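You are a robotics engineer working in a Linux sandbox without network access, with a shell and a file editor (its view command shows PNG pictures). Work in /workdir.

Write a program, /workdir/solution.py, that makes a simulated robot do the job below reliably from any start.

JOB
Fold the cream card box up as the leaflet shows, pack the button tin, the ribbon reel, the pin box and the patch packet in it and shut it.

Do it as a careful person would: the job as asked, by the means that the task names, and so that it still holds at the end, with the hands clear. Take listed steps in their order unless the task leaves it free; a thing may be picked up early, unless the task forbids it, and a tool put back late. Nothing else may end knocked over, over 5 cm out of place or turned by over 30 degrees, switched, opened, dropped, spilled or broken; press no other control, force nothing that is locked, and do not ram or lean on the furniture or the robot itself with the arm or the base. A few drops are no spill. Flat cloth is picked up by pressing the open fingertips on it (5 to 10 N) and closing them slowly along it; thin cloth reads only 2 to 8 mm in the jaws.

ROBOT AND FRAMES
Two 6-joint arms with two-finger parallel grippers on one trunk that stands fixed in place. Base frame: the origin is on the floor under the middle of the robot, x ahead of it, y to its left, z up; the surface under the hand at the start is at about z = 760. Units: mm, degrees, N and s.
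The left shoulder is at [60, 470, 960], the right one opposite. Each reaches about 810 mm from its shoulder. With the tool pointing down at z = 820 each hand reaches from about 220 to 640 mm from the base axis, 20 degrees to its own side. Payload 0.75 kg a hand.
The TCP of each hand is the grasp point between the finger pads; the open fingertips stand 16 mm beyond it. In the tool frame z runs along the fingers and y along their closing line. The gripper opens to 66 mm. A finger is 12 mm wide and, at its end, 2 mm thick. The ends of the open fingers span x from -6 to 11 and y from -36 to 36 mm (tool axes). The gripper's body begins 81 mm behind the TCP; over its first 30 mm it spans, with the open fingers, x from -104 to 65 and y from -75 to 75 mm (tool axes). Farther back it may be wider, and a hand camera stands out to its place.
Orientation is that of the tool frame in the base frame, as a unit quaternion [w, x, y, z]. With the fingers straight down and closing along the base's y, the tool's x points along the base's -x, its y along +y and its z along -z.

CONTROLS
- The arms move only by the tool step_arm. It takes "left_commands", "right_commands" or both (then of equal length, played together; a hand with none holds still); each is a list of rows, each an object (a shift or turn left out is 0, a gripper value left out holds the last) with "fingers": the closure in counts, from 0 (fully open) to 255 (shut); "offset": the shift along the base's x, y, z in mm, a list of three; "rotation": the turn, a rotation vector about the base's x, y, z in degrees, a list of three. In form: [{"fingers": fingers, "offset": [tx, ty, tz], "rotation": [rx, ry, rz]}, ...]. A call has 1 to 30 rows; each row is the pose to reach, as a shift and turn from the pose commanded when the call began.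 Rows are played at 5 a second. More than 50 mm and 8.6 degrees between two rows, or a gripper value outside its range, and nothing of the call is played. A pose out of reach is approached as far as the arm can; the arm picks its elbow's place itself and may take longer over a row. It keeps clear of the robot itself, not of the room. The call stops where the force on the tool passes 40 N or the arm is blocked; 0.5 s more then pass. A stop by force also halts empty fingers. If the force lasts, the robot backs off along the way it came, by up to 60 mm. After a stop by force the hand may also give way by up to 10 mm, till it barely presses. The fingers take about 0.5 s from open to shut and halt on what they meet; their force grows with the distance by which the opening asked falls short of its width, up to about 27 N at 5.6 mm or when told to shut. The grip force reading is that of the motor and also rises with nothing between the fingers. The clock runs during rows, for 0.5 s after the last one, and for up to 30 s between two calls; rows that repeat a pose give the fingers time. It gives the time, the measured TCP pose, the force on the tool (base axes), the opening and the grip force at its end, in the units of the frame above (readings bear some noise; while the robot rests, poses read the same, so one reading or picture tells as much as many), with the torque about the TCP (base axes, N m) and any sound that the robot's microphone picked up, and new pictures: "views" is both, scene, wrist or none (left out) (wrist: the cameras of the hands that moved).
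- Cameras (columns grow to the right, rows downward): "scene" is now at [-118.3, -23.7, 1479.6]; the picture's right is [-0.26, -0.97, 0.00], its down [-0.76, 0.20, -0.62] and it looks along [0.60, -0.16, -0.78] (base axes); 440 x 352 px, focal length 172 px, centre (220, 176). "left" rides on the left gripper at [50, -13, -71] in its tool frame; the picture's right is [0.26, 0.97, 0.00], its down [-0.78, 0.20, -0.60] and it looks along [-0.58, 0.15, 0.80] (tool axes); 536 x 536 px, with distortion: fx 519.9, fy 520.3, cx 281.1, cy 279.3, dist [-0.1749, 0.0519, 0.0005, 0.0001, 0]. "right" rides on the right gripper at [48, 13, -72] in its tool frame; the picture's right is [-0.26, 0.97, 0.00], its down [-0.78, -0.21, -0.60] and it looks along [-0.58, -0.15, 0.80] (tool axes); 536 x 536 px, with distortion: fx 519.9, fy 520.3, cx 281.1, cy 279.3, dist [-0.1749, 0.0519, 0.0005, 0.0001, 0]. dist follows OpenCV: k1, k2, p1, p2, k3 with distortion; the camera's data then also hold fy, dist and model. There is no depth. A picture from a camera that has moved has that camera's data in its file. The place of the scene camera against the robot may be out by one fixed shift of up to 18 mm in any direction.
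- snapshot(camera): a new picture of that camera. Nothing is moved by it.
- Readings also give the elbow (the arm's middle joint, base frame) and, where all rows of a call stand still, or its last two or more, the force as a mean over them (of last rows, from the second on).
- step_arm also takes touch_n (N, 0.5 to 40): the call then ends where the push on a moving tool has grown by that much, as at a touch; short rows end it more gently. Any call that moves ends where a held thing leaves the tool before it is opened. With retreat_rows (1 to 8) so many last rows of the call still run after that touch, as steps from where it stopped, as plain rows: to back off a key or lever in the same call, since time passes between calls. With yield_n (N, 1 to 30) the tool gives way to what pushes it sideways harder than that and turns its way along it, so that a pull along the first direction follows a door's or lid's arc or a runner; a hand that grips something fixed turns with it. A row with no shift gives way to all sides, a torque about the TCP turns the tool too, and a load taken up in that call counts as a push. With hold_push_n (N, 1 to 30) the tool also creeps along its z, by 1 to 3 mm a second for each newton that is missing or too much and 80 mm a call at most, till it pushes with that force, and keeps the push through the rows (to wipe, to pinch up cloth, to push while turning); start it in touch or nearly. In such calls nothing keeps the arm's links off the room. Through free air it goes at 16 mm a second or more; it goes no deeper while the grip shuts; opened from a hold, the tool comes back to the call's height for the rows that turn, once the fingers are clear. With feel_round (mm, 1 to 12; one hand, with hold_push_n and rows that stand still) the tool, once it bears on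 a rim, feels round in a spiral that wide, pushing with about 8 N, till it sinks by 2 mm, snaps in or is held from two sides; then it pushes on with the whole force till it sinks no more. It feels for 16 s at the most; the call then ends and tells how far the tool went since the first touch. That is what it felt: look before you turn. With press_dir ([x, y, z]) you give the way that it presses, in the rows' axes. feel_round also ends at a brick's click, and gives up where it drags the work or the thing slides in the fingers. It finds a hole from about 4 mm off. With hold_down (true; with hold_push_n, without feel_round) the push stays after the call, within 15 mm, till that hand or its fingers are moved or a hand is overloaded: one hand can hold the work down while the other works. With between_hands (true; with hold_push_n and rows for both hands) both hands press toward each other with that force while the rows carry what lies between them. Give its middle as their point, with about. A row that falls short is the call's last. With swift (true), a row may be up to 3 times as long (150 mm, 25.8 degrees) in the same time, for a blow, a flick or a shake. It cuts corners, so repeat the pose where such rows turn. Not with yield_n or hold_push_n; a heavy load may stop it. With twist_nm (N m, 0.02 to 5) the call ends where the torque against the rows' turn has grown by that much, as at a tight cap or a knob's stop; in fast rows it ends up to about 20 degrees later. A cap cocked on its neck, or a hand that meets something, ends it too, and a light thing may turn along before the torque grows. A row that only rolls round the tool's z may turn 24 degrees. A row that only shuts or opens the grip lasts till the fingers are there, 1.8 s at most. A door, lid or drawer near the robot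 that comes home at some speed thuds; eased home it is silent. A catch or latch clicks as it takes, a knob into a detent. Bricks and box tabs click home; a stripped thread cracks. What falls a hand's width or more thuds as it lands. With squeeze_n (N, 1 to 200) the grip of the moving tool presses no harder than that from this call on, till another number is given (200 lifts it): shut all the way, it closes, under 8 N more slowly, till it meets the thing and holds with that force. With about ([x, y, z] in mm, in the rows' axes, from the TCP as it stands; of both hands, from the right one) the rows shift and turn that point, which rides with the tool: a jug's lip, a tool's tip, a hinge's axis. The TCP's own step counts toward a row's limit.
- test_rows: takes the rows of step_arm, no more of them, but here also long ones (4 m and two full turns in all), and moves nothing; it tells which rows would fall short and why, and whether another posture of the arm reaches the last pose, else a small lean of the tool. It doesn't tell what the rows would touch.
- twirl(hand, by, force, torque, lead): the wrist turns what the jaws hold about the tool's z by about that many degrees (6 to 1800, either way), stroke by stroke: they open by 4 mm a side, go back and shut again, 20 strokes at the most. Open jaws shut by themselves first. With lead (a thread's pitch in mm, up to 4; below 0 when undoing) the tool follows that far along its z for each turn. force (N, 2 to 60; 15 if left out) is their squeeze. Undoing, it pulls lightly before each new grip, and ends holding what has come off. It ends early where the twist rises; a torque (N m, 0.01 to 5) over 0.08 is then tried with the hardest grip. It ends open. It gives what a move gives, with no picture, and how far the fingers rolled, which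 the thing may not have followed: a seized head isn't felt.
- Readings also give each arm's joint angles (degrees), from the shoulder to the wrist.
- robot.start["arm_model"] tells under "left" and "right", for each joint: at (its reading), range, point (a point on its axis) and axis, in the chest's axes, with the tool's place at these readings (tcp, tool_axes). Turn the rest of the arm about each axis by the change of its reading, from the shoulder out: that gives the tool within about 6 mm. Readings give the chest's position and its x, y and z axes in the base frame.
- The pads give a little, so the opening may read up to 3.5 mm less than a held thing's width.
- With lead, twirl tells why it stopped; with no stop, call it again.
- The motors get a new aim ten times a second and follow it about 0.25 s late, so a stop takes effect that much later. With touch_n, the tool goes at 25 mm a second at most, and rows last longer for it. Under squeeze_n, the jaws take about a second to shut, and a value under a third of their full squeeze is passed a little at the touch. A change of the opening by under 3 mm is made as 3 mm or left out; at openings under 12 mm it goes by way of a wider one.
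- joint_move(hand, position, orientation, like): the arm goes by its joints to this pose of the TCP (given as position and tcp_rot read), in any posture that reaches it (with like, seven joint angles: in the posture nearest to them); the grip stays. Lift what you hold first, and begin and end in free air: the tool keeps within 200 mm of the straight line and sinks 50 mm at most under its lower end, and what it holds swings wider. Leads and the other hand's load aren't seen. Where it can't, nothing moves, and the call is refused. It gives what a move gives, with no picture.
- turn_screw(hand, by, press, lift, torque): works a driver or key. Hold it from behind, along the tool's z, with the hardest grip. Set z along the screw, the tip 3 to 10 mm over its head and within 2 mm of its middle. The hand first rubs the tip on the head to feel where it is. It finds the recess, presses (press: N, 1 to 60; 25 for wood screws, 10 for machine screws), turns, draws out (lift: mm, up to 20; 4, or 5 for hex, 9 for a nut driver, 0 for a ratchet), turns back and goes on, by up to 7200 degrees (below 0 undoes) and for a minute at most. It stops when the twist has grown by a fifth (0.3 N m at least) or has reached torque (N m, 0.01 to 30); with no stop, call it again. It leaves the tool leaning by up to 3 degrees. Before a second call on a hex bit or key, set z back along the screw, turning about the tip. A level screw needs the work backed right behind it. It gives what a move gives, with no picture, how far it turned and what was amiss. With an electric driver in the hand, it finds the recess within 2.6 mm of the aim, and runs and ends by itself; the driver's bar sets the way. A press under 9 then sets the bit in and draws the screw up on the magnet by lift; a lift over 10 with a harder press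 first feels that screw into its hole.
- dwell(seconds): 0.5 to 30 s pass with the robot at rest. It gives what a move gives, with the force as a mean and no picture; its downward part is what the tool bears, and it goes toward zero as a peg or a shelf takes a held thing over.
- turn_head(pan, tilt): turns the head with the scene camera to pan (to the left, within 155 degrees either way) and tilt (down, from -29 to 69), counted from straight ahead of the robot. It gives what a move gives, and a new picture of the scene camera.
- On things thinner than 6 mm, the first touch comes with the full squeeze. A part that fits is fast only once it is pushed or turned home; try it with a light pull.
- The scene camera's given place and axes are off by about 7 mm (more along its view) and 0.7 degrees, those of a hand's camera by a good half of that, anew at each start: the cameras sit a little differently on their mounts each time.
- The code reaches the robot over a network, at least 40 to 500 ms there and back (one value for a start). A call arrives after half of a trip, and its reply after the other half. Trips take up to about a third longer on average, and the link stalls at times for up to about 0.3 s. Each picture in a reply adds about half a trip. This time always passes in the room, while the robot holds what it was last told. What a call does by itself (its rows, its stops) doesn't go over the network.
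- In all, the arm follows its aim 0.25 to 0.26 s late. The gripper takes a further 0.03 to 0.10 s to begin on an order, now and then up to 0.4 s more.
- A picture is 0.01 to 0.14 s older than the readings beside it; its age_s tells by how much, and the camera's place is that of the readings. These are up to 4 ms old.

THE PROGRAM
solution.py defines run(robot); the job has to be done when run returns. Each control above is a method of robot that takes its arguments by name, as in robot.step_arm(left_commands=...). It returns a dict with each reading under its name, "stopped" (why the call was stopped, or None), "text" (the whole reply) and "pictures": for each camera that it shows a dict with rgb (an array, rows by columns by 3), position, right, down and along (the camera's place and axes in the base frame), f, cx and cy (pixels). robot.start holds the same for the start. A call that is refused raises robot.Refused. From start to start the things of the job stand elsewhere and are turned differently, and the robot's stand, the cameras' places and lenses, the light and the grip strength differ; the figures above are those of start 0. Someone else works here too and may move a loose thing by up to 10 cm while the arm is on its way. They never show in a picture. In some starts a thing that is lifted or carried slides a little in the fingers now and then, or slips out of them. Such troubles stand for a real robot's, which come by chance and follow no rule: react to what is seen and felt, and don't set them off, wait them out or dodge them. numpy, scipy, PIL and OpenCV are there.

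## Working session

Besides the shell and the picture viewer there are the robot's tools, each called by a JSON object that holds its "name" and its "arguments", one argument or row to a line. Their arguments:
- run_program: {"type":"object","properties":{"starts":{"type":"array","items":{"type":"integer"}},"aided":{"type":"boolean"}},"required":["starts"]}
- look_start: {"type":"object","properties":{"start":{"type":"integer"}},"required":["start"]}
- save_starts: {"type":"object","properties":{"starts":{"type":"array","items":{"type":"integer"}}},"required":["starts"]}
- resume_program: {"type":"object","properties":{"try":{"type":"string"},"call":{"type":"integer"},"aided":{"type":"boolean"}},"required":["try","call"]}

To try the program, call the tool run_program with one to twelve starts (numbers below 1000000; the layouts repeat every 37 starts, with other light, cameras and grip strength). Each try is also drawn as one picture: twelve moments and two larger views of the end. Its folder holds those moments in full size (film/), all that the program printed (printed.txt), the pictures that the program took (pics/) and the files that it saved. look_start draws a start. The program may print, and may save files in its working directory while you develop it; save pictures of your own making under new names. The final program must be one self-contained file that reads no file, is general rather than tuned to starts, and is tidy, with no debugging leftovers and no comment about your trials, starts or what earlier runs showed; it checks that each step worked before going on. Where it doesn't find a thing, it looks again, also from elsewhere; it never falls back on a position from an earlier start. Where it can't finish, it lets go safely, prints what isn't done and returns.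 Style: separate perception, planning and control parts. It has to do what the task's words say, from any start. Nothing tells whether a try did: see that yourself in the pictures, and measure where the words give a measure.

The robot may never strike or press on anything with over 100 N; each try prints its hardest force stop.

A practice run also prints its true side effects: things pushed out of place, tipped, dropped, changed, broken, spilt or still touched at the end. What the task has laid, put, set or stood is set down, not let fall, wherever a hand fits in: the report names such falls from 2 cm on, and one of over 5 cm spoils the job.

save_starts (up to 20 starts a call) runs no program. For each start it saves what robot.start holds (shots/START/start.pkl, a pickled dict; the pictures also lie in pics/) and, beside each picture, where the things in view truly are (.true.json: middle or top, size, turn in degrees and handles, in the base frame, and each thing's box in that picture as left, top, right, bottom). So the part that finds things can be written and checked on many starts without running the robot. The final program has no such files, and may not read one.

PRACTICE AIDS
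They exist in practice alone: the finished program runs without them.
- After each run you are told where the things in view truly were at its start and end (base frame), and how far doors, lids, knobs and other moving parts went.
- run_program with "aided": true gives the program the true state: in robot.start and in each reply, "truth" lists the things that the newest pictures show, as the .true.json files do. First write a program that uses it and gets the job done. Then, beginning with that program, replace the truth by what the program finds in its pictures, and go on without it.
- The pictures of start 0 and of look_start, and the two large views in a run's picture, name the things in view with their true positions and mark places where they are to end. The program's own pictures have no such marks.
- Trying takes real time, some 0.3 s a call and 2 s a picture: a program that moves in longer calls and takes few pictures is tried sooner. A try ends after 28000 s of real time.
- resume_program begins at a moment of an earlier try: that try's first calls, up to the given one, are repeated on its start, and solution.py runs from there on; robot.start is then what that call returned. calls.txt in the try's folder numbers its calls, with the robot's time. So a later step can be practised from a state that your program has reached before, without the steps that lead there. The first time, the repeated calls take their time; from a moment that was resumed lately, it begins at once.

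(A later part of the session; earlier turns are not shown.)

```bash
cd /workdir; cat dev/core.py dev/control.py
```

```text
import re
import numpy as np, cv2
from scipy.spatial.transform import Rotation as Rot
np.set_printoptions(precision=1,suppress=True,linewidth=200)
def rot(axis,deg):
    a=np.eye(3)['xyz'.index(axis)] if isinstance(axis,str) else np.asarray(axis,float)/np.linalg.norm(axis)
    return Rot.from_rotvec(a*np.radians(deg)).as_matrix()
def pose(R=None,p=(0,0,0)):
    T=np.eye(4)
    if R is not None: T[:3,:3]=R
    T[:3,3]=p; return T
def inv(T): return pose(T[:3,:3].T,-T[:3,:3].T@T[:3,3])
def apply(T,P): return np.asarray(P,float)@T[:3,:3].T+T[:3,3]
def rotvec(R): return Rot.from_matrix(R).as_rotvec(degrees=True)
def from_rotvec(v): return Rot.from_rotvec(np.asarray(v,float),degrees=True).as_matrix()
def turn_about(axis,point,deg):
    R=rot(axis,deg); p=np.asarray(point,float); return pose(R,p-R@p)
def blend(A,B,t):
    return pose(from_rotvec(t*rotvec(B[:3,:3]@A[:3,:3].T))@A[:3,:3],A[:3,3]+t*(B[:3,3]-A[:3,3]))
def unit(v): v=np.asarray(v,float); return v/np.linalg.norm(v)
DOWN=np.diag([-1.,1,-1])
SH={'left':np.array([60,470,960.]),'right':np.array([60,-470,960.])}
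LIM=np.array([[-175,175],[-104,70],[2,178],[-175,175],[-105,126],[-175,175]],float)
def joints_of(reply,h):
    q=np.array(reply[h+'_joint angles'],float)[[0,1,3,4,5,6]]
    return q*([-1,1,1,-1,1,-1] if h=='left' else 1)
def fk(h,q,frames=False):
    T=pose(None,SH[h]); F=[]
    for ax,a,off in zip('zyyzyz',q,([0,0,0],[59.5,0,300],[0,0,200],[0,0,100],[0,0,104.8],[0,0,95.1])):
        T=T@pose(rot(ax,a)); F.append(T); T=T@pose(None,off)
    return (T,F) if frames else T
def ik(h,T):
    w=T[:3,3]-199.9*T[:3,2]-SH[h]; r=np.hypot(w[0],w[1]); d=np.linalg.norm(w); L1=np.hypot(59.5,300); L2=300; b=np.degrees(np.arctan2(59.5,300))
    c=(d*d-L1*L1-L2*L2)/(2*L1*L2)
    if abs(c)>1: return None
    e=np.arccos(c); q1=np.degrees(np.arctan2(w[1],w[0]))
    q2=np.degrees(np.arctan2(r,w[2])-np.arctan2(L2*np.sin(e),L1+L2*np.cos(e)))-b; q3=np.degrees(e)+b
    M=(rot('z',q1)@rot('y',q2+q3)).T@T[:3,:3]
    q5=np.degrees(np.arccos(np.clip(M[2,2],-1,1))); q4=np.degrees(np.arctan2(M[1,2],M[0,2])); q6=np.degrees(np.arctan2(M[2,1],-M[2,0]))
    return np.array([q1,q2,q3,q4,q5,q6])
CAM={'right':(np.array([48.6,13.3,-73.4]),np.array([[-0.2565,0.9665,0],[-0.776,-0.206,-0.596],[-0.576,-0.153,0.803]]).T),
     'left':(np.array([48.8,-13.2,-72.4]),np.array([[0.2565,0.9665,0],[-0.776,0.206,-0.596],[-0.576,0.153,0.803]]).T)}
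def ortho(R):
    u,_,vt=np.linalg.svd(R); return u@vt
CAMT={h:pose(ortho(R),p) for h,(p,R) in CAM.items()}
def look_pose(h,eye,target,down):
    z=unit(np.subtract(target,eye)); x=unit(np.cross(down,z)); return pose(np.array([x,np.cross(z,x),z]).T,eye)@inv(CAMT[h])
def tcp_of(reply,h):
    q=reply[h+'_tcp_rot']; return pose(Rot.from_quat([q[1],q[2],q[3],q[0]]).as_matrix(),reply[h+'_position'])
TABLE=760.
TIP=np.array([2.9,0,16.7])
GIVE=np.array([.14,.14,.13,.3,.28,.3])
COMPLY=np.array([.2,.18,.2,.4,.4,.5])
LOADED=1.7
def gravity(h,q):
    _,F=fk(h,q,True); tq=np.zeros(6)
    for k,c,m in ((1,[20,0,200],.8),(2,[0,0,100],.33),(3,[0,0,60],.4),(4,[0,0,45],.12),(5,[-15,0,15],.75)):
        p=apply(F[k],c)
        for j in range(1,k+1):
            a=F[j][:3,'xyz'.index('zyyzyz'[j])]; d=p-F[j][:3,3]; tq[j]+=9.81e-3*m*(d[0]*a[1]-d[1]*a[0])
    return tq
def dead_band(g): return np.array([.18,.2+.085*abs(g[1]),.33,.2,.23,.15])
def counts(gap): return float(np.clip((65.9-gap)/.2595,0,255)) if gap>0 else 255.
def jacobian(h,q,point):
    _,F=fk(h,q,True); A=[F[j][:3,'xyz'.index('zyyzyz'[j])] for j in range(6)]
    return np.array([np.r_[np.cross(a,point-f[:3,3]),a] for a,f in zip(A,F)]).T
class Hand:
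    def __init__(s,robot,name):
        s.robot=robot; s.name=name; s.cal=np.zeros(18); s.lag=np.zeros(6); s.bias=np.zeros(6); s.push=np.zeros(3)
        s.reply=robot.start; s.q=s.read(); s.cmd=fk(name,s.q-GIVE*gravity(name,s.q)); s.gap=66.; s.calibrated=False; s.synced=False
    def base(s,cal=None): return twist((s.cal if cal is None else cal)[12:],SH[s.name])
    def mount(s,cal=None): return CAMT[s.name]@twist((s.cal if cal is None else cal)[6:12],np.zeros(3))
    def true(s,q,cal=None): return s.base(cal)@fk(s.name,q+(s.cal if cal is None else cal)[:6])
    def joints(s,T):
        q=ik(s.name,inv(s.base())@T); return None if q is None else q-s.cal[:6]
    def reaches(s,T,margin=3.):
        q=s.joints(T); return q is not None and bool(np.all((q>LIM[:,0]+margin)&(q<LIM[:,1]-margin))) and q[2]>22 and q[4]>12
    def read(s): return ik(s.name,tcp_of(s.reply,s.name))
    def now(s): return s.true(s.read())
    def opening(s): return s.reply[s.name+'_finger_gap']
    def force(s): return np.array(s.reply.get(s.name+'_mean force',s.reply[s.name+'_wrist_force']))
    def send(s,Ts,gaps,**opt):
        while Ts:
            rows=[dict(offset=[float(v) for v in T[:3,3]-s.cmd[:3,3]],rotation=[float(v) for v in rotvec(T[:3,:3]@s.cmd[:3,:3].T)],fingers=counts(g)) for T,g in zip(Ts[:30],gaps)]
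            s.reply=s.robot.step_arm(**{s.name+'_commands':rows},**opt); done=len(rows); s.cmd=Ts[done-1]; why=s.reply['stopped']
            trace(s)
            if why:
                log('STOP',why[:60]); s.cmd=tcp_of(s.reply,s.name); s.synced=False
                if 'held thing left' not in why:
                    s.q=s.read(); s.push=np.zeros(3); s.lag=np.zeros(6); return False
                done=int(re.search(r'row (\d+)',why).group(1))-1
                if np.linalg.norm(rotvec(Ts[done][:3,:3]@s.cmd[:3,:3].T))>8: Ts=Ts[:done]+[blend(s.cmd,Ts[done],.5)]+Ts[done:]; gaps=gaps[:done+1]+gaps[done:]
            Ts,gaps=Ts[done:],gaps[done:]
        return True
    @property
    def aim(s): return s.true(s.q)
    def order(s,q,push):
        g=gravity(s.name,q); tq=jacobian(s.name,q,apply(fk(s.name,q),TIP))[:3].T@push/1000
        loaded=np.clip(tq/4,-1,1)*LOADED
        s.lag=np.clip(s.lag+5*(q-s.q)+np.clip(.15*tq,-.4,.4),np.maximum(loaded,0)-1,np.minimum(loaded,0)+1); s.q=q
        return fk(s.name,q-GIVE*g+COMPLY*tq+s.lag*dead_band(g)+s.bias)
    def follow(s,path,speed=6.,gap=None,hold=0,push=(0,0,0),**opt):
        """path: true poses, or (pose, gap) pairs."""
        Ts=[]; gaps=[]; push=np.asarray(push,float)
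        if gap is not None: s.gap=gap
        for w in path:
            T,g=w if isinstance(w,tuple) else (w,s.gap); A=s.aim
            n=int(max(1,np.ceil(np.linalg.norm(T[:3,3]-A[:3,3])/speed),np.ceil(np.linalg.norm(rotvec(T[:3,:3]@A[:3,:3].T))/min(7.,speed*.6))))
            for i in range(1,n+1):
                s.push=s.push+np.clip(push-s.push,-3,3)
                Ts.append(s.order(s.joints(blend(A,T,i/n)),s.push)); gaps.append(s.gap+(g-s.gap)*i/n)
            s.gap=g
        for _ in range(hold):
            s.push=s.push+np.clip(push-s.push,-3,3); Ts.append(s.order(s.q,s.push)); gaps.append(s.gap)
        return s.send(Ts,gaps,**opt)
    def go(s,T,speed=35.,**k): return s.follow([T],speed,**k)
    def travel(s,T,gap=None,hold=0):
        """A free move along a line in joint space, arched where that would dip."""
        q0,q1=s.q,s.joints(T); floor=min(s.aim[2,3],T[2,3]); way=[]
        for t in np.linspace(0,1,int(np.abs(q1-q0).max()/3)+2)[1:]:
            W=s.true(q0+t*(q1-q0)); W[2,3]=max(W[2,3],floor)
            way.append(W if s.joints(W) is not None else s.true(q0+t*(q1-q0)))
        keep=[s.aim]
        for W,N in zip(way,way[1:]):
            if np.linalg.norm(N[:3,3]-keep[-1][:3,3])>35 or np.linalg.norm(rotvec(N[:3,:3]@keep[-1][:3,:3].T))>7: keep.append(W)
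        return s.follow(keep[1:]+[T],35,gap,hold)
    def error(s): return apply(s.now(),TIP)-apply(s.aim,TIP)
    def servo(s,path,speed=3.,tol=1.2,tries=3,limit=28.,**opt):
        """Follows the path, then leans into the remaining error.  Tells whether the hand got there."""
        s.follow(path,speed,**opt); opt.pop('gap',None); opt.pop('hold',None)
        for _ in range(tries):
            if np.linalg.norm(s.error())<tol or np.linalg.norm(s.force())>limit: break
            step=s.q-s.read(); s.extra=step*min(1,5/np.linalg.norm(s.error()))
            s.bias=s.bias+s.extra; s.follow([],hold=1,**opt)
        return np.linalg.norm(s.error())<2*tol
    def relax(s,**opt):
        """Takes the leaning back."""
        start=s.bias; n=int(np.abs(start).max()/.4)+1; rows=[]
        for k in range(n): s.bias=start*(1-(k+1)/n); rows.append(s.order(s.q,s.push))
        s.send(rows,[s.gap]*n,**opt)
    def trim(s,force):
        """The push to ask for next, so that the reading comes to the given downward force."""
        return np.array([0,0,float(np.clip(s.push[2]-.6*(force-s.force()[2]),-force-15,0))])
    def press(s,force,tol=3.,**opt):
        push=[0,0,min(s.push[2],-.7*force)]
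        for _ in range(5):
            s.follow([],hold=max(2,int(abs(push[2]-s.push[2])/3)+1),push=push,**opt)
            if abs(s.force()[2]-force)<tol: break
            push=s.trim(force)
    def sync(s):
        if getattr(s,'synced',False): return
        T=s.order(s.q,s.push); x,y,z,w=Rot.from_matrix(T[:3,:3]).as_quat(); t=s.reply['time_s']
        s.reply=s.robot.joint_move(hand=s.name,position=[float(v) for v in T[:3,3]],orientation=[float(v) for v in (w,x,y,z)],like=s.reply[s.name+'_joint angles'])
        s.cmd=T; s.synced=True; log('sync',s.reply['time_s']-t,s.error())
    def look(s):
        r=s.robot.snapshot(camera=s.name); s.shot=r
        v=View(r['pictures'][s.name],s.name,s.opening(),s.mount() if s.calibrated else None); v.q=s.read(); v.T=s.true(v.q)@s.mount(); return v
def flat_pose(b): return pose(rot('z',b[2]),[b[0],b[1],TABLE])
def flat_params(B): return np.array([B[0,3],B[1,3],np.degrees(np.arctan2(B[1,0],B[0,0]))])
CAL_SD=np.array([1.5,.5,.5,3,1.5,3, .4,.4,.4,3,3,4, .3,.3,.3,1,1,1])
def bundle(hand,obs,b,free_box=True):
    def res(x):
        B=flat_pose(x[18:] if free_box else b); r=[]
        for v,P,tgt,n in obs:
            r.append(((v.pix(apply(inv(hand.true(v.q,x[:18])@hand.mount(x[:18]))@B,P))-tgt)*n).sum(1)*np.sqrt(25/len(P))/.5)
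        return np.concatenate(r+[x[:18]/CAL_SD,(x[18:]-b)/[30,30,5]])
    sol=least_squares(res,np.r_[hand.cal,b],x_scale=np.r_[CAL_SD,3,3,1]); hand.cal=sol.x[:18]
    return sol.x[18:] if free_box else b,np.sqrt(np.mean(sol.fun[:-21]**2))
def observe_flat(hand,B,first):
    v=hand.look(); B1,_=search_flat(v,B,*((56,9,4,4.) if first else (12,3,3,3.)))
    got=fit_flat(v,inv(v.T)@B1)
    if got is None: return None
    C,info=got; 
    if info['inl']<.75*info['n']: return None
    P,N,_=flat_edges(); uv,n,ok=image_edges(v,C,P,N); off,st=match(v,uv,n,2); g=ok&(st>.04)&(abs(off)<1)
    return v,P[g],(uv+off[:,None]*n)[g],n[g]
def view_pose(hand,B,yaw,tx,ty,target,dist):
    R=B[:3,:3]@rot('x',tx)@rot('y',ty)@rot('z',yaw)@DOWN@hand.mount()[:3,:3]
    return pose(R,apply(B,[*target,0])-R[:,2]*dist)@inv(hand.mount())
def calibrate(hand,B):
    obs=[]; b=flat_params(B)
    for k,(yaw,tx,ty,tgt,d) in enumerate([(15,0,25,(20,-10),400),(15,0,25,(20,-200),380),(-40,-25,0,(0,-150),300),(-70,-10,-15,(-20,-60),320),(-20,20,10,(0,50),280),(50,-20,30,(0,60),280),(100,-30,0,(0,40),330),(100,15,-10,(0,80),260)]):
        T=view_pose(hand,flat_pose(b),yaw,tx,ty,tgt,d)
        if not hand.reaches(T): log('skip',k); continue
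        hand.go(T,hold=2)
        o=observe_flat(hand,flat_pose(b),len(obs)<2)
        if o: obs.append(o); b,rms=bundle(hand,obs,b); pass
    hand.calibrated=True
    return flat_pose(b)
def tip_pose(R,tip,y=0.):
    """Pose of the hand whose fingertip point (y along the closing line) is at tip."""
    return pose(R,np.asarray(tip,float)-R@(TIP+[0,y,0]))
def relocate(hand,B):
    hand.go(view_pose(hand,B,15,0,25,(0,0),330),hold=2)
    v,P,tgt,n=observe_flat(hand,B,False)
    sol=least_squares(lambda b:((v.pix(apply(inv(v.T)@flat_pose(b),P))-tgt)*n).sum(1),flat_params(B),loss='cauchy')
    return flat_pose(sol.x)
BODY=np.array([(x,y,-81) for x in (-104,65) for y in (-75,75)]+[(x,y,17) for x in (-6,11) for y in (-36,36)],float)
def lowest(T): return apply(T,BODY)[:,2].min()-TABLE
def left_views(hand,B,count=8):
    found=[]
    for az in (80,105,130):
        for el in (32,48,64):
            for dist in (250,330,430):
                eye=apply(B,[0,70,0]+dist*np.r_[np.cos(np.radians(el))*heading(az),np.sin(np.radians(el))]); target=apply(B,[0,70,0])
                for roll in range(-180,180,45):
                    T=look_pose('left',eye,target,rot(target-eye,roll)@[0,0,-1.]); q=hand.joints(T)
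                    if hand.reaches(T,8) and lowest(T)>90 and T[2,2]<-.35 and abs(q[3])<75 and abs(q[5])<150 and q[4]>20 and T[0,3]>270: found.append((T,q,dist))
    Q=np.array([np.r_[q*[1.5,1,1,1.5,1,.5],dist/6] for _,q,dist in found]); first=np.argmin([np.abs(q-hand.q).sum()-dist for _,q,dist in found]); chosen=[first]
    while len(chosen)<min(count,len(Q)): chosen.append(np.argmax(np.linalg.norm(Q[:,None]-Q[chosen],axis=2).min(1)))
    order=[chosen.pop(0)]
    while chosen: order.append(chosen.pop(np.argmin(np.abs(Q[chosen,:6]-Q[order[-1],:6]).max(1))))
    return [found[k][0] for k in order]
def calibrate_left(hand,B):
    obs=[]; b=flat_params(B)
    for T in left_views(hand,B):
        hand.travel(T,hold=2); o=observe_flat(hand,B,len(obs)<2)
        if o: obs.append(o); _,rms=bundle(hand,obs,b,False)
        log('left view',hand.q,o and (len(o[1]),round(rms,2)))
    hand.calibrated=True
def heading(a): return np.array([np.cos(np.radians(a)),np.sin(np.radians(a))])
```

```bash
cd /workdir; cat dev/vision.py dev/devtools.py
```

```text
from scipy.optimize import least_squares
THICK=3.0
def mirror(P): return [(-x,y) for x,y in P][::-1]
def both(P): return list(P)+mirror(P)
SIDE=[(96.5,-88.4),(147.3,-88.4),(147.3,88.4),(96.5,88.4)]
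EAR_F=[(99.6,88.4),(145.6,88.4),(145.6,127.5),(135.4,148),(99.6,148)]
EAR_B=[(99.6,-146),(135.4,-146),(145.6,-126.7),(145.6,-88.4),(99.6,-88.4)]
WING=[(91.5,-309.4),(135.1,-291.8),(135,-195.4),(127.5,-180),(118.5,-166),(109,-156),(100,-150),(91.5,-148.5)]
# name: parent, point on the crease, direction away from the parent, outline
PANELS={'base':(None,None,None,both([(96.5,-91.5),(96.5,91.5)])),
 'side+':('base',(96.5,0),(1,0),SIDE),'side-':('base',(-96.5,0),(-1,0),mirror(SIDE)),
 'fear+':('side+',(122,88.4),(0,1),EAR_F),'fear-':('side-',(-122,88.4),(0,1),mirror(EAR_F)),
 'bear+':('side+',(122,-88.4),(0,-1),EAR_B),'bear-':('side-',(-122,-88.4),(0,-1),mirror(EAR_B)),
 'front':('base',(0,91.5),(0,1),both([(97.5,91.5),(97.5,142.6)])),
 'top':('front',(0,142.6),(0,1),both([(94,142.6),(94,149.3)])),
 'inner':('top',(0,149.3),(0,1),both([(94,149.3),(91.6,198.4),(71,198.4),(69,201.3),(38,201.3),(36,198.4)])),
 'back':('base',(0,-91.5),(0,-1),both([(96.5,-142.7),(96.5,-91.5)])),
 'lid':('back',(0,-142.7),(0,-1),both([(92.9,-316),(92.9,-142.7)])),
 'wing+':('lid',(91.5,-230),(1,0),WING),'wing-':('lid',(-91.5,-230),(-1,0),mirror(WING)),
 'flap':('lid',(0,-316),(0,-1),both([(75.1,-358.6),(87.5,-316)]))}
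NAMES=list(PANELS); HINGES=NAMES[1:]
SLOTS=[[(35,82.6),(35,87),(71.2,87),(71.2,82.6)]]; SLOTS.append(mirror(SLOTS[0]))
def frames(ang):
    F={'base':np.eye(4)}
    for n in HINGES:
        par,p,d,_=PANELS[n]
        F[n]=F[par]@turn_about((d[1],-d[0],0),(p[0],p[1],THICK/2),ang.get(n,0.))
    return F
def inside(poly,x,y):
    res=np.zeros(np.shape(x),bool)
    for (x0,y0),(x1,y1) in zip(poly,poly[1:]+poly[:1]):
        if y0!=y1: res^=((y0>y)!=(y1>y))&(x<x0+(y-y0)*(x1-x0)/(y1-y0))
    return res
def outline_samples(step=5.):
    rows=[]
    for k,n in enumerate(NAMES):
        for poly in [PANELS[n][3]]+(SLOTS if n=='base' else []):
            for a,b in zip(poly,poly[1:]+poly[:1]):
                a,b=np.array(a,float),np.array(b,float); L=np.linalg.norm(b-a)
                if L<4: continue
                t=(b-a)/L; nrm=np.array([t[1],-t[0]]); m=max(1,int(L/step))
                for s in (np.arange(m)+.5)/m:
                    p=a+s*(b-a); q=p+0.5*nrm
                    joined=any(inside(PANELS[o][3],*q) for o in NAMES if o!=n and (PANELS[o][0]==n or PANELS[n][0]==o))
                    near=any(inside(PANELS[o][3],*(p+4.2*nrm)) for o in NAMES if o!=n) or poly is not PANELS[n][3]
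                    rows.append((k,*p,*nrm,joined,near))
    return np.array(rows,float)
EDGE=outline_samples()
class View:
    def __init__(s,pic,hand=None,gap=66.,mount=None):
        s.f=np.array([pic['f'],pic.get('fy',pic['f'])]); s.c=np.array([pic['cx'],pic['cy']]); s.dist=np.array(pic.get('dist',np.zeros(5)))
        s.T=pose(ortho(np.array([pic['right'],pic['down'],pic['along']],float).T),pic['position'])
        s.rgb=np.ascontiguousarray(pic['rgb']); s.h,s.w=s.rgb.shape[:2]; s.hand=hand; s.gap=gap
        s.lum=np.log(s.rgb.astype(np.float32)@np.float32([.35,.45,.2])+12)
        s.free=np.zeros((s.h,s.w),np.uint8); s.free[3:-3,3:-3]=1
        if hand:
            for sg in (1,-1):
                P=apply(inv(CAMT[hand] if mount is None else mount),finger_points(sg,gap)); P=P[P[:,2]>3]
                uv=np.clip(s.pix(P),-3000,3000)
                m=np.zeros_like(s.free); cv2.fillConvexPoly(m,cv2.convexHull(uv.astype(np.int32)),1)
                s.free[cv2.dilate(m,np.ones((61,61) if mount is None else (15,15),np.uint8))>0]=0
        s._g={}
    def pix(s,X):
        z=np.maximum(X[...,2],1.); x=X[...,0]/z; y=X[...,1]/z; k1,k2,p1,p2,k3=s.dist
        r2=np.minimum(x*x+y*y,1.2); k=1+k1*r2+k2*r2*r2
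        return np.stack([x*k+2*p1*x*y+p2*(r2+2*x*x),y*k+p1*(r2+2*y*y)+2*p2*x*y],-1)*s.f+s.c
    def rays(s,uv):
        K=np.array([[s.f[0],0,s.c[0]],[0,s.f[1],s.c[1]],[0,0,1]])
        n=cv2.undistortPoints(np.asarray(uv,float).reshape(-1,1,2),K,s.dist.astype(float)).reshape(-1,2)
        return np.c_[n,np.ones(len(n))]
    def ok(s,uv):
        u=np.clip(np.rint(uv[...,0]),0,s.w-1).astype(int); v=np.clip(np.rint(uv[...,1]),0,s.h-1).astype(int)
        return s.free[v,u]>0
    def grad(s,sig):
        if sig not in s._g:
            b=cv2.GaussianBlur(s.lum,(0,0),sig)
            s._g[sig]=np.dstack([cv2.Sobel(b,cv2.CV_32F,1,0),cv2.Sobel(b,cv2.CV_32F,0,1)])*(sig*2.5/8)
        return s._g[sig]
    def slope(s,uv,n,sig):
        uv=uv.astype(np.float32); g=cv2.remap(s.grad(sig),uv[...,0],uv[...,1],cv2.INTER_LINEAR)
        return (g*n).sum(-1)
def finger_points(sg,gap):
    return np.array([(x,sg*(gap/2+y),16.7-h) for h in np.linspace(0,62,12)
                     for x,y in ((-2-.41*h,.12*h),(7.8+.41*h,.12*h),(7.8+.25*h,1.3+.43*h),(-2-.25*h,1.3+.43*h))])
def flat_edges():
    E=EDGE[EDGE[:,5]==0]
    return np.c_[E[:,1:3],np.full(len(E),THICK)],np.c_[E[:,3:5],np.zeros(len(E))],E[:,6]>0
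def image_edges(view,C,P,N):
    """C: box -> camera.  Pixels of the edge points, and outward normals in the picture."""
    X=apply(C,P); uv=view.pix(X); t=view.pix(X+np.cross([0,0,1.],N)@C[:3,:3].T)-uv; o=view.pix(X+N@C[:3,:3].T)-uv
    n=np.c_[t[:,1],-t[:,0]]; n/=np.linalg.norm(n,axis=1,keepdims=True)+1e-9
    n*=np.sign((n*o).sum(1))[:,None]
    return uv,n,view.ok(uv)&(X[:,2]>30)
def search_flat(view,B,reach,turn,step,sig):
    """Best shift and turn of the flat blank on the table, about the guess B (box -> base)."""
    P,N,near=flat_edges(); P,N=P[~near][::2],N[~near][::2]; best=(-1e9,None); W=inv(view.T)
    g=np.arange(-reach,reach+.1,step); D=np.stack(np.meshgrid(g,g,[0.]),-1).reshape(-1,3)
    for a in np.arange(-turn,turn+.1,step/3.):
        Ba=B@turn_about('z',(0,-60,0),a); C=W@Ba; _,n,_=image_edges(view,C,P,N)
        uv=view.pix(apply(C,P)[None]+(D@W[:3,:3].T)[:,None])
        sc=(np.clip(-view.slope(uv,n,sig),-.1,.25)*view.ok(uv)).sum(1); k=sc.argmax()
        if sc[k]>best[0]: best=(sc[k],pose(None,D[k])@Ba)
    return best[1],best[0]
def match(view,uv,n,reach,sig=1.0):
    d=np.arange(-reach,reach+.01,.5); s=-view.slope(uv[:,None]+d[None,:,None]*n[:,None],n[:,None],sig)
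    w=np.clip(s,0,None)**.5*np.exp(-.5*(d/(.8*reach))**2); w[:,1:-1]*=(s[:,1:-1]>=s[:,:-2])&(s[:,1:-1]>s[:,2:]); w[:,[0,-1]]=0
    k=np.clip(w.argmax(1),1,len(d)-2); i=np.arange(len(k)); a,b,c=s[i,k-1],s[i,k],s[i,k+1]
    off=d[k]+.25*(a-c)/np.minimum(a-2*b+c,-1e-6)
    return off,np.where(w[i,k]>0,b,0)
def twist(x,about): 
    R=from_rotvec(x[:3]); return pose(R,about-R@about+x[3:6])
def fit_flat(view,C,prior=(3.,15.)):
    P,N,near=flat_edges(); C0=C; x=np.zeros(6); about=np.array([0,0,90.])
    for reach in (10,6,4,2.5,2):
        uv,n,ok=image_edges(view,twist(x,about)@C0,P,N)
        if reach>5: ok&=~near
        off,st=match(view,uv,n,reach); good=ok&(st>.04)
        if good.sum()<10: return None
        tgt=(uv+off[:,None]*n)[good]; Pg=P[good]; ng=n[good]
        def res(x): return np.r_[((view.pix(apply(twist(x,about)@C0,Pg))-tgt)*ng).sum(1),.2*x[:3]/prior[0],.2*x[3:]/prior[1]]
        sol=least_squares(res,x,loss='cauchy',f_scale=reach/4); x=sol.x
    r=sol.fun[:-6]; cov=np.linalg.inv(sol.jac.T@sol.jac)
    return twist(x,about)@C0,dict(n=int(ok.sum()),inl=int((abs(r)<1).sum()),rms=float(np.sqrt(np.mean(np.minimum(r*r,1)))),sd=np.sqrt(np.diag(cov)))
def draw(view,C,ang={},gamma=.6):
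    im=(255*(view.rgb/255.)**gamma).astype(np.uint8).copy(); F=frames(ang)
    for k,nm in enumerate(NAMES):
        E=EDGE[EDGE[:,0]==k]; X=apply(C@F[nm],np.c_[E[:,1:3],np.full(len(E),THICK)]); uv=view.pix(X)
        for p,o,z in zip(uv,view.ok(uv),X[:,2]):
            if z>20 and abs(p).max()<2000: cv2.circle(im,tuple(int(v*16) for v in p),14,(255,0,0) if o else (0,0,255),-1,cv2.LINE_AA,4)
    return im
import pickle,os
LOG=open('log.txt','w'); TRACE=[]; NS=[0]
def log(*a): print(*a,file=LOG,flush=True)
def snap(im,tag):
    NS[0]+=1; cv2.imwrite('d%03d_%s.jpg'%(NS[0],tag),im[:,:,::-1],[1,92])
def trace(h):
    r=h.reply
    for l in re.findall('.*(?:sound|click|hear).*',r['text']): log('SOUND',l[:100])
    for l in re.findall('.*(?:fell short|falls short|out of reach|clear of).*',r['text'])[:1]: log('SHORT',l[:140])
    TRACE.append(dict(h=h.name,cmd=h.cmd,M=tcp_of(r,h.name),F=r[h.name+'_wrist_force'],mom=r[h.name+'_moment'],t=r['time_s']))
SHORT={'left side':'side+','right side':'side-','left front ear':'fear+','right front ear':'fear-','left back ear':'bear+','right back ear':'bear-','front wall':'front','wall top':'top','inner wall':'inner','back wall':'back','lid':'lid','left lid wing':'wing+','right lid wing':'wing-','lid flap':'flap'}
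def truth(r):
    out={}
    for t in r.get('truth',[]):
        n=t['name'].replace('cream card box ','')
        if n in SHORT: out[SHORT[n]]=t['now']
        if n=='cream card box': out['box']=(t['centre'],round((t['yaw'])%360-180,1),t['tilt'])
    return out
def true_box(robot):
    b=[t for t in robot.start['truth'] if t['name']=='cream card box'][0]
    return pose(rot('z',b['yaw']-180),[*b['centre'][:2],760])
def report(h,tag,B,cams=('left',)):
    T=truth(h.reply)
    for c in cams:
        r=h.robot.snapshot(camera=c); T.update(truth(r)); snap((255*(r['pictures'][c]['rgb']/255.)**.6).astype(np.uint8),tag+'_'+c)
    log(tag,'tip',apply(inv(B)@h.now(),TIP),'aim',apply(inv(B)@h.aim,TIP),'F',h.force(),'gap',h.opening(),'grip',h.reply[h.name+'_grasp_force'],{k:v for k,v in T.items() if v!=0})
def save(name,obj): pickle.dump(obj,open(name+'.pkl','wb'))
def cached_cal(R,robot):
    B=true_box(robot); key='/workdir/dev/cache_%d_%d_%d.pkl'%(B[0,3],-B[1,3],robot.start['right_position'][2])
    if os.path.exists(key):
        R.cal,B=pickle.load(open(key,'rb')); R.calibrated=True; return B
    B=calibrate(R,B)
    try: pickle.dump((R.cal,B),open(key,'wb'))
    except OSError as e: log('no cache',e); save('cal',(R.cal,B))
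    return B
import glob
def checkpoint(robot,tag,**state):
    t=robot.dwell(seconds=.5)['time_s']; out={}
    for k,v in state.items():
        out[k]=('hand',{a:b for a,b in v.__dict__.items() if a not in ('robot','shot','reply')}) if type(v).__name__=='Hand' else ('val',v)
    pickle.dump((tag,t,out),open('ck_%s.pkl'%tag,'wb')); log('CHECKPOINT',tag,t)
def restore(robot):
    t=robot.start['time_s']; f=open('/workdir/dev/resume.txt').read().strip(); tag,t0,out=pickle.load(open(f,'rb')); log('RESUME',tag,t0,t); st={}
    for k,(kind,v) in out.items():
        if kind=='hand': h=Hand(robot,v['name']); h.__dict__.update(v); st[k]=h
        else: st[k]=v
    return st
CEN={'side-':(-122.1,0),'side+':(122.1,0),'front':(0,117.2),'fear-':(-122,117.5),'fear+':(122,117.5),'top':(0,146.1),'inner':(0,174.4),'back':(0,-117.4),'bear-':(-122,-116.8),'bear+':(122,-116.8),'lid':(0,-229.5)}
PIV={'side-':(-96.5,0),'side+':(96.5,0),'front':(0,91.5),'fear-':(-122.8,88.3),'fear+':(122.8,88.3),'top':(0,142.6),'inner':(0,149.3),'back':(0,-91.5),'bear-':(-122.8,-88.4),'bear+':(122.8,-88.4),'lid':(0,-142.7),'wing-':(-91.4,-229.5),'wing+':(91.4,-229.5),'flap':(0,-316)}
ANG={}
def true_state(r):
    """Box pose from the truth of a reply (also updates ANG)."""
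    items=[]; B0=None
    for t in r.get('truth',[]):
        n=SHORT.get(t['name'].replace('cream card box ',''))
        if n: ANG[n]=t['now']; items.append((n,t))
        if t['name']=='cream card box': B0=pose(rot('z',t['yaw']-180),[*t['centre'][:2],760]); items.append(('base',t))
    if B0 is None:
        if len(items)<2: return None
        B0=ANG['B']
    F=frames(ANG); P=[]; Q=[]; seen={n for n,_ in items}|{'base'}
    def chain(n): return n=='base' or (n in seen and chain(PANELS[n][0]))
    for n,t in items:
        if n=='base': P.append([0,0,1.5]); Q.append(t['centre']); continue
        if chain(PANELS[n][0]): P.append(apply(F[n],[*PIV[n],1.5])); Q.append(t['pivot'])
        if n in CEN and chain(n): P.append(apply(F[n],[*CEN[n],1.5])); Q.append(t['centre'])
    P=np.array(P); Q=np.array(Q,float)
    x=least_squares(lambda x:np.r_[(apply(B0@twist(x,np.zeros(3)),P)-Q).ravel(),x[:3]*.1],np.zeros(6)).x
    ANG['B']=B0@twist(x,np.zeros(3)); return ANG['B']
def brief(B):
    if B is None: return '-'
    r=rotvec(B[:3,:3]); return '(%.1f %.1f %.1f|%.1f %.1f %.1f)'%(*B[:3,3],*r)
def where(robot,cams=('scene',)):
    r=None
    for c in cams: r=robot.snapshot(camera=c)
    T=true_state(r); return flat_pose(flat_params(T))
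def rep(h,tag,B,cams=(),keys=None):
    r=h.reply
    for c in cams:
        r=h.robot.snapshot(camera=c); snap((255*(r['pictures'][c]['rgb']/255.)**.6).astype(np.uint8),tag+'_'+c)
    T=true_state(r); C=inv(B)@h.now(); g=h.opening(); f=lambda v:'['+' '.join('%.1f'%x for x in v)+']'
    log(tag,f(apply(C,TIP-[0,g/2,0])),f(apply(C,TIP+[0,g/2,0])),'F',f(h.force()),'g%.1f/%.1f'%(g,h.reply[h.name+'_grasp_force']),brief(None if T is None else inv(B)@T),' '.join('%s=%.1f'%(k,v) for k,v in ANG.items() if k!='B' and abs(v)>.3 and (keys is None or k in keys)))
```

```bash
cd /workdir; cat dev/fold.py dev/lid.py
```

```text
RELIEF=.12; TILT_MAX=45.
def rest_after(angle,hinges=1): return max(0,.6*(angle-14*hinges))
class Crease:
    """A crease that lies on the table, as a plane: u runs outward from it, z up.
    links: (length, share of the angle, fixed angle) of the panels beyond it."""
    def __init__(s,B,name,along=0.,flip=False,links=None,top=45.):
        _,p,d,poly=PANELS[name]; s.out=B[:3,:3]@[*d,0]; s.axis=np.cross(s.out,[0,0,1])
        s.origin=apply(B,[*p,0])+along*s.axis; s.links=links or [(max((np.array(poly)-p)@d),1,0)]
        s.R=B[:3,:3]@rot('z',(90 if d[0] else 0)+(180 if flip else 0))@DOWN; s.sign=np.sign(s.R[:,1]@s.out)
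        s.top=top; s.width=max(l for l,_,_ in s.links); s.hinges=sum(k>0 for _,k,_ in s.links)
    def at(s,tilt,gap,d,dz=0.):
        """The inner fingertip stands on the card, d inside the crease."""
        return tip_pose(rot(s.axis,tilt)@s.R,s.origin-d*s.out+[0,0,THICK+dz],-s.sign*gap/2)
    def face(s,angle,side=1):
        p=np.array([0,THICK/2]); a=0; P=[]
        for length,share,fixed in s.links:
            a+=np.radians(share*angle+fixed); t=np.array([np.cos(a),np.sin(a)])
            P.append(p+np.outer(np.linspace(0,length,100),t)+side*THICK/2*np.array([t[1],-t[0]])); p=p+length*t
        return np.vstack(P)
    def seen(s,angle,d,tilt,side=1):
        """The panel's face along the closing line and up the fingers, from the inner fingertip."""
        a=np.radians(tilt); P=s.face(angle,side)-[-d,THICK-1]
        return P@[np.cos(a),np.sin(a)],P@[-np.sin(a),np.cos(a)]
    def gap(s,angle,d,tilt):
        q,h=s.seen(angle,d,tilt); return max((q-RELIEF*h)[h>(-3.5 if angle<90 else 0)],default=0.)
    def room(s,angle,d,tilt):
        q,h=s.seen(angle,d,tilt,-1); return min((q+RELIEF*h)[h>0],default=99.)
    def angle_at(s,gap,d,tilt):
        A=np.arange(tilt+15,181.); return A[np.argmin([abs(s.gap(a,d,tilt)-gap) for a in A])]
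    def anchor(s,angle): return float(min(66-(7 if angle<15 else 4.5 if angle<45 else 6)-s.face(angle)[:,0].max(),s.width+4))
    def plan(s,start,goal,d):
        """(angle, tilt, gap) of one stroke: the edge rides on the outer finger, later the fingertip pushes the face."""
        path=[]; k=np.argmax(s.seen(start,d,0)[0]) if start<60 else -1; h0=s.seen(start,d,0)[1][k]
        for angle in np.r_[np.arange(start+5,goal-2,5.),goal]:
            e=s.face(angle)[k]-[-d,THICK-1]; tip=s.face(angle)[-35]-[-d,THICK-1]
            ride=np.degrees(np.arctan2(e[1],e[0])-np.arcsin(min(1,h0/np.linalg.norm(e)))); push=np.degrees(np.arctan2(tip[1],tip[0]))
            tilt=min(s.top,ride if angle<75 else push if angle>130 else max(ride,min(push,angle-55)))
            if (ride>s.top and angle-tilt<52) or s.room(angle,d,tilt)<1: break
            path.append((angle,tilt,s.gap(angle,d,tilt)))
        return path
DBG=dict(B=None,K=None)
def note(hand,tag,cams=()): rep(hand,tag,DBG['B'],cams,DBG['K'])
def hover(hand,T,gap,above=75):
    hand.follow([(pose(None,[0,0,above])@T,gap)],30); hand.sync()
def brief_note(hand,c,g):
    true_state(hand.reply); f=hand.force(); a=sum(ANG.get(k,0) for k in DBG['K'])
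    DBG['line']+=' | %.0f g%+.1f N%.0f P%+.0f'%(a,hand.opening()-g,f[2],f@c.out)
def stroke(hand,c,start,goal,d=None):
    """One anchored stroke.  Gives the angle that the panel got to, or None where it slipped."""
    d=d or c.anchor(start); t0=-2.8 if start<12 else 0; g0=c.gap(start,d,t0); DBG['line']='d%.0f'%d
    hand.follow([(c.at(t0,66,d,7),66)],10); hand.follow([(c.at(t0,66,d),66)],2); hand.press(PAR['N'])
    shift=0; tilt=t0
    if start<32:
        hand.follow([(c.at(t0,g0+2,d),g0+2)],1.5,push=hand.push); hand.follow([(c.at(t0,g0,d),0)],5,gap=0,hold=4,push=hand.push,squeeze_n=PAR['S'])
        shift=float(np.clip(hand.opening()-g0+1,-4,4)); brief_note(hand,c,g0)
    path=c.plan(start,goal,d+shift); reached=None
    if start<12: path=[(start,t,g0+shift) for t in (-2,-.5,1.5)]+path
    for part in np.array_split(path,int(np.ceil(len(path)/5))):
        riding=part[0][0]-part[0][1]<38 and start<32
        way=[(c.at(t,g-1,d),g-(5 if riding else 1)) for a,t,g in part]
        hand.follow(way,6 if riding else 8,gap=way[0][1] if riding else None,push=hand.trim(PAR['N'] if part[-1][0]<140 else 28),squeeze_n=PAR['S'] if riding else 25)
        angle,tilt,g=part[-1]; brief_note(hand,c,g-1)
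        if riding and hand.opening()<g-7: reached=None; break
        reached=angle
    g=hand.opening()
    hand.follow([(c.at(tilt,min(66,g+6),d),min(66,g+6))],2,gap=g,push=[0,0,-14])
    hand.follow([(c.at(min(tilt,25),66,d),66),(c.at(0,66,d),66)],5,push=[0,0,-10])
    hand.follow([(c.at(0,66,d,7),66)],7)
    return reached
PAR=dict(N=24,S=9)
def astride(B,anchor,azimuth,tilt,gap,flip,dz=0.):
    """One fingertip stands on the card at anchor; the other lies gap away toward the azimuth, raised by the tilt."""
    R=B[:3,:3]@rot('z',azimuth)@rot('y',-tilt)@rot('z',90 if flip else -90)@DOWN
    return tip_pose(R,apply(B,[*anchor,THICK+dz]),gap/2 if flip else -gap/2),gap
def fold_ear(hand,B,sx,sy):
    az=lambda a:np.degrees(np.arctan2(sy*np.sin(np.radians(a)),sx*np.cos(np.radians(a))))
    way=[(35,66),(55,66),(75,66),(92,66),(106,61),(114,49),(116,35),(115,21),(113,12),(113,4)]
    def path(flip,dz=0): return [astride(B,(81*sx,56*sy),az(a),5 if g>30 else 9,g,flip,dz) for a,g in way]
    def cost(flip):
        Q=[hand.joints(T) for T,_ in path(flip)]
        return 1e9 if any(q is None for q in Q) or np.abs(np.diff(Q,axis=0)).max()>90 else np.abs(np.array(Q)[:,5]).max()
    flip=min((False,True),key=cost); P=path(flip); DBG['line']='flip %d %.0f'%(flip,cost(flip))
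    def say():
        T=true_state(hand.reply); DBG['line']+=' | '+'/'.join('%.0f'%ANG.get(k,0) for k in DBG['K'])+' g%.0f N%.0f'%(hand.opening(),hand.force()[2])
    hover(hand,*P[0]); hand.follow(path(flip,7)[:1],10); hand.follow(P[:1],2); hand.press(22); say()
    for part in (P[1:3],P[3:4],P[4:6],P[6:9]):
        hand.follow(part,7,push=hand.trim(22),squeeze_n=12); say()
    hand.follow([(P[9][0],0)],gap=0,hold=3,push=hand.push); say()
    hand.follow([P[7],P[6],P[5],P[4]],4,gap=12,push=[0,0,-14]); hand.follow([path(flip,75)[4]],12)
def crease(hand,make,keys,goal,OFF,start=0.,tries=7,wide=0,d0=None):
    DBG['K']=keys; log('---',keys); B=OFF@where(hand.robot,('scene',))
    for it in range(tries):
        DBG['B']=B; c=make(B)
        if it==0:
            hover(hand,c.at(0,66,c.anchor(start)-wide),66)
            if wide: hand.follow([c.at(0,66,c.anchor(start)-wide,8)],10)
        got=stroke(hand,c,start,goal,d0 if start<8 else None); B1=OFF@where(hand.robot,('right','scene')); start=sum(ANG.get(k,0) for k in keys)
        log(DBG['line'],'=> got',got and round(got),'rest %.1f'%start,'moved',flat_params(B1)-flat_params(B)); B=B1
        if got and got>=goal-1: break
    hand.follow([pose(None,[0,0,70])@hand.aim],15)

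def wall_point(angle,radius): return np.array([0,THICK/2])+radius*heading(angle)+THICK/2*heading(angle-90)
HEM=np.array([-1.3,59.2])
def hem_point(direction,radius): return HEM+radius*heading(direction)+THICK/2*heading(direction-90)
def span(c,inner,outer,lean=0.):
    """Pose and gap with the fingertips at two points of the crease's plane; lean turns the hand about the line between them."""
    d=np.subtract(outer,inner); gap=float(np.linalg.norm(d)); tilt=np.degrees(np.arctan2(d[1],d[0]))
    R=rot(c.axis,tilt)@rot(c.out,lean)@c.R
    return tip_pose(R,c.origin+inner[0]*c.out+[0,0,inner[1]],-c.sign*gap/2),gap
def stand(B,x,y,dz=0.,turn=0.): return tip_pose(B[:3,:3]@rot('z',turn)@DOWN,apply(B,[x,y,THICK+dz]))
def drag(hand,B,goal,at=(0,0)):
    hover(hand,stand(B,*at),66); hand.follow([stand(B,*at,7)],10); hand.follow([stand(B,*at)],2); hand.press(12)
    way=goal[:3,3]-B[:3,3]; hand.servo([stand(goal,*at)],8,tol=2.5,push=hand.push+4*unit(way)); hand.relax()
    hand.follow([stand(goal,*at,5)],2); hand.follow([stand(goal,*at,110)],15)
def hold_side(hand,B,name):
    c=Crease(B,name,25 if name=='side+' else -25); d=22; log('hold at',apply(inv(B),c.origin))
    hover(hand,c.at(0,66,d),66,85); hand.follow([c.at(0,66,d,7)],10); hand.follow([c.at(0,66,d)],2); hand.press(20)
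    g=c.gap(80,d,20); hand.follow([(c.at(20,56,d),56),(c.at(20,g,d),g)],5,push=hand.push,squeeze_n=8)
    g=c.gap(92,d,20); hand.follow([(c.at(20,g,d),g-3)],2,hold=2,push=hand.trim(20),squeeze_n=8); note(hand,'hold')
    return c,d
def release_side(hand,c,d):
    g=hand.opening(); hand.follow([(c.at(20,g+12,d),g+12)],2,gap=g,push=[0,0,-14])
    hand.follow([(c.at(0,66,d),66)],5,push=[0,0,-10]); hand.follow([c.at(0,66,d,7)],7); hand.follow([c.at(0,66,d,95)],15); note(hand,'released')
def left_plan(c,rest,tilt,lean):
    up=heading(132); raise_=[]; push=[]
    for a in np.linspace(rest-10,90,8):
        P=wall_point(a,np.interp(a,[55,90],[36,47])); raise_.append(span(c,P+66*up,P,lean))
    for D in (150,160,170,180,190,200,210,220,230):
        Q=hem_point(D,30); t=np.interp(D,[165,215],[48,tilt]); gap=(THICK/2+np.interp(D,[155,185],[0,2])-Q[0])/np.cos(np.radians(t))
        push.append(span(c,Q,Q+gap*heading(-t),lean))
    return raise_,push
def left_options(L,B,rest):
    for tilt in (32,36,40,45):
        for lean in (0,12,-12,24,-24):
            for flip in (True,False):
                c=Crease(B,'front',-68,flip); plan=left_plan(c,rest,tilt,lean); way=[T for T,_ in plan[0]+plan[1]]
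                if all(L.reaches(T) and L.joints(T)[4]>24 for T in way): log('left',tilt,lean,flip,L.joints(way[0])); yield c,lean,plan
def tuck_front(R,L,B,rest):
    c,lean,(raise_,push)=next(left_options(L,B,rest)); inward=-B[:3,1]
    held=hold_side(R,B,'side-')
    T=raise_[0][0]; L.travel(T@pose(None,[0,0,-90]),66); L.sync(); L.follow([T],10)
    L.servo(raise_[1:],4,push=3*inward,limit=16); note(L,'raise',('right','left'))
    for w in push[:4]:
        L.servo([w],squeeze_n=27,limit=12,tries=2,push=[0,0,-3 if w is push[0] else -8]); note(L,'lay')
        if L.force()[2]>12 and w is not push[0]: break
    checkpoint(R.robot,'laid',R=R,L=L,B=B)
    release_side(R,*held); held=hold_side(R,B,'side+'); note(L,'both',('scene','left'))
    for w in push[3:]:
        L.servo([w],squeeze_n=27,limit=20,tries=2,push=[0,0,-6]); note(L,'push')
    release_side(R,*held)
    checkpoint(R.robot,'held',R=R,L=L,B=B,lean=lean,flip=c.sign<0)
    clamp_hem(R,L,B,c,lean)
def clamp_hem(R,L,B,left,lean):
    c=Crease(B,'front',55)
    def at(u,z,tilt,gap): Q=np.array([u,z]); return span(c,Q,Q+gap*heading(tilt))
    R.follow([at(-48,100,0,62)],15); R.servo([at(-48,24,0,62)],8); note(R,'astride',('right',))
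    R.follow([at(-30,22,0,34),at(-20,20,2,22)],3,squeeze_n=20); note(R,'closing')
    R.servo([at(-8,18,5,9.5)[0]],3,gap=0,hold=4,squeeze_n=14); note(R,'shut')
    L.relax(); L.follow([L.aim@pose(None,[0,0,-85])],8); note(L,'out')
    def top(z): Q=np.array([-14,z]); return span(left,Q,Q+heading(-48),lean)[0]
    L.follow([(top(85),0)],10); L.servo([top(62)],4); L.follow([top(56)],2)
    for f in (10,18,26,32):
        L.press(f,2); note(L,'f%d'%f)
        if ANG['top']>80: break
    for t in (4,8):
        if ANG['top']>80: break
        R.follow([turn_about(c.axis,apply(B,[55,93,18]),4)@R.aim],2,push=[0,0,-10]); note(R,'tilt%d'%t)
    L.relax(); L.follow([top(95)],5); R.relax(); R.follow([],gap=30,hold=3); R.follow([pose(None,[0,0,100])@R.aim],10); note(R,'done',('right','scene'))
def fresh(robot,old):
    h=Hand(robot,old.name); h.cal=old.cal; h.calibrated=True; h.gap=h.opening(); return h
def grip_side(B,sx,y,z,lean=0.,turn=90):
    """Jaws across a side wall; the hand leans toward the front by lean."""
    return tip_pose(B[:3,:3]@rot('x',-lean)@rot('z',turn)@DOWN,apply(B,[sx*96.8,y,z]))
def shift_box(hand,B,goal,sx=1,y=0,turn=90):
    T=grip_side(B,sx,y,34,0,turn); hover(hand,T,30,60); hand.follow([T],8); hand.follow([],gap=0,hold=5,squeeze_n=25)
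    G=goal@inv(B)@T; up=pose(None,[0,0,3]); hand.follow([up@T,up@G],8); hand.servo([G],2); hand.relax()
    hand.follow([],gap=30,hold=3); hand.follow([pose(None,[0,0,80])@G],15)
def flap_grip(B,b1,b2,f,turn=0,depth=13):
    F=B@frames(dict(back=b1,lid=b2,flap=f))['flap']
    return tip_pose(F[:3,:3]@rot('x',90)@rot('z',turn)@DOWN,apply(F,[0,-358.6+depth,1.5]))
def lid_push(B,b1,b2,direction,s=150,x=0,out=0.):
    F=B@frames(dict(back=b1,lid=b2))['lid']
    return tip_pose(B[:3,:3]@rot('x',90-direction)@DOWN,apply(F,[x,-142.7-s,-out]))
def lid_span(B,b1,b2,s0=14,gap=66,lift=0.,out=0.):
    """Both fingertips on the lid's outer face, one by its crease."""
    F=B@frames(dict(back=b1,lid=b2))['lid']
    return tip_pose(F[:3,:3]@rot('x',180+lift)@rot('z',180)@DOWN,apply(F,[0,-142.7-s0,-out]),-gap/2)
def duet(a,path_a,b,path_b,push_a=(0,0,0),push_b=(0,0,0),**opt):
    """One row for each pair of poses."""
    rows={}; last={}
    for h,path,push in ((a,path_a,push_a),(b,path_b,push_b)):
        h.push=np.array(push,float); Ts=[h.order(h.joints(T),h.push) for T in path]; last[h]=Ts[-1]
        rows[h.name+'_commands']=[dict(offset=[float(v) for v in T[:3,3]-h.cmd[:3,3]],rotation=[float(v) for v in rotvec(T[:3,:3]@h.cmd[:3,:3].T)],fingers=counts(h.gap)) for T in Ts]
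    r=a.robot.step_arm(**rows,**opt)
    for h in (a,b): h.reply=r; h.cmd=last[h]
    trace(a)
    if r['stopped']: log('STOP duet',r['stopped'][:80])
def wing_point(B,b1,b2,sx,angle,s,w,out=0.):
    n='wing+' if sx>0 else 'wing-'
    return apply(B@frames({'back':b1,'lid':b2,n:angle})[n],[sx*(91.5+w),-142.7-s,1.5-out])
def wing_grip(B,b1,b2,pitch,angle=94): return tip_pose(B[:3,:3]@rot('x',pitch-90)@rot('z',-90)@DOWN,wing_point(B,b1,b2,-1,angle,132,17))
def wing_push(B,b1,b2,angle,lean=29,out=0.): return tip_pose(B[:3,:3]@rot("y",lean)@DOWN,wing_point(B,b1,b2,1,angle,115,40,5+out))
def across(B,x,rear,front,turn=0,lean=0.):
    """Pose and gap with the fingertips at two points (y, z) of the box's cross section."""
    d=np.subtract(front,rear); mid=np.add(front,rear)/2
    return tip_pose(B[:3,:3]@rot('x',np.degrees(np.arctan2(d[1],d[0])))@rot('y',lean)@rot('z',turn)@DOWN,apply(B,[x,*mid])),float(np.linalg.norm(d))
def section(name,y,out=0.,**ang): return apply(frames(ang)[name],[0,y,-out])[1:]
def back_hold(B,b1,e,out=0.):
    a=dict(back=b1,lid=180-e-b1); rear=section('back',-130,out,**a); 
    return across(B,20,rear,section('lid',-142.7-50,out,**a))
def flap_push(B,e,f,turn,lean,out=0.,tilt=48,gap=30):
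    P=section('flap',-316-25,out,back=89,lid=91-e,flap=f)
    return across(B,-35,P+gap*heading(180-tilt),P,turn,lean)
def corner_span(B,sx,inner,outer,z,flip):
    """Fingertips at two points (outward, forward) from a back ear's crease."""
    P,Q=[np.array([sx*(96.5+u),v-88.4,z]) for u,v in (inner,outer)]; d=Q-P
    return tip_pose(B[:3,:3]@rot('z',np.degrees(np.arctan2(d[1],d[0]))+(90 if flip else -90))@DOWN,apply(B,(P+Q)/2)),min(66.,float(np.linalg.norm(d)))
def set_ear(hand,B,sx):
    way=[((-27,-30),(27,8)),((-33,-8),(24,20)),((-32,10),(14,27)),((-25,23),(4,31)),((-16,30),(1.5,33)),((-10,32),(1.5,33))]
    path=lambda flip,z=28:[corner_span(B,sx,*w,z,flip) for w in way]
    flip=min((False,True),key=lambda f:max(abs(hand.joints(T)[5]) for T,_ in path(f))); P=path(flip)
    hand.travel(path(flip,110)[0][0],66); hand.follow(P[:1],10); note(hand,'down')
    hand.follow(P[1:4],5,squeeze_n=25); note(hand,'swept',('right',)); hand.follow(P[4:],3,hold=3); note(hand,'pinched',('right',))
    hand.follow(P[3::-1][:3],6); hand.follow([path(flip,110)[1]],12); note(hand,'up',('right',))
def behind(B,b1,b2,out=0.,x=0):
    lam=b1+b2; phi=np.interp(lam,[25,120,180],[40,50,80])
    return lid_push(B,b1,b2,phi,153,x,out+2+20*np.tan(np.radians(max(0,phi+23-lam))))
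```

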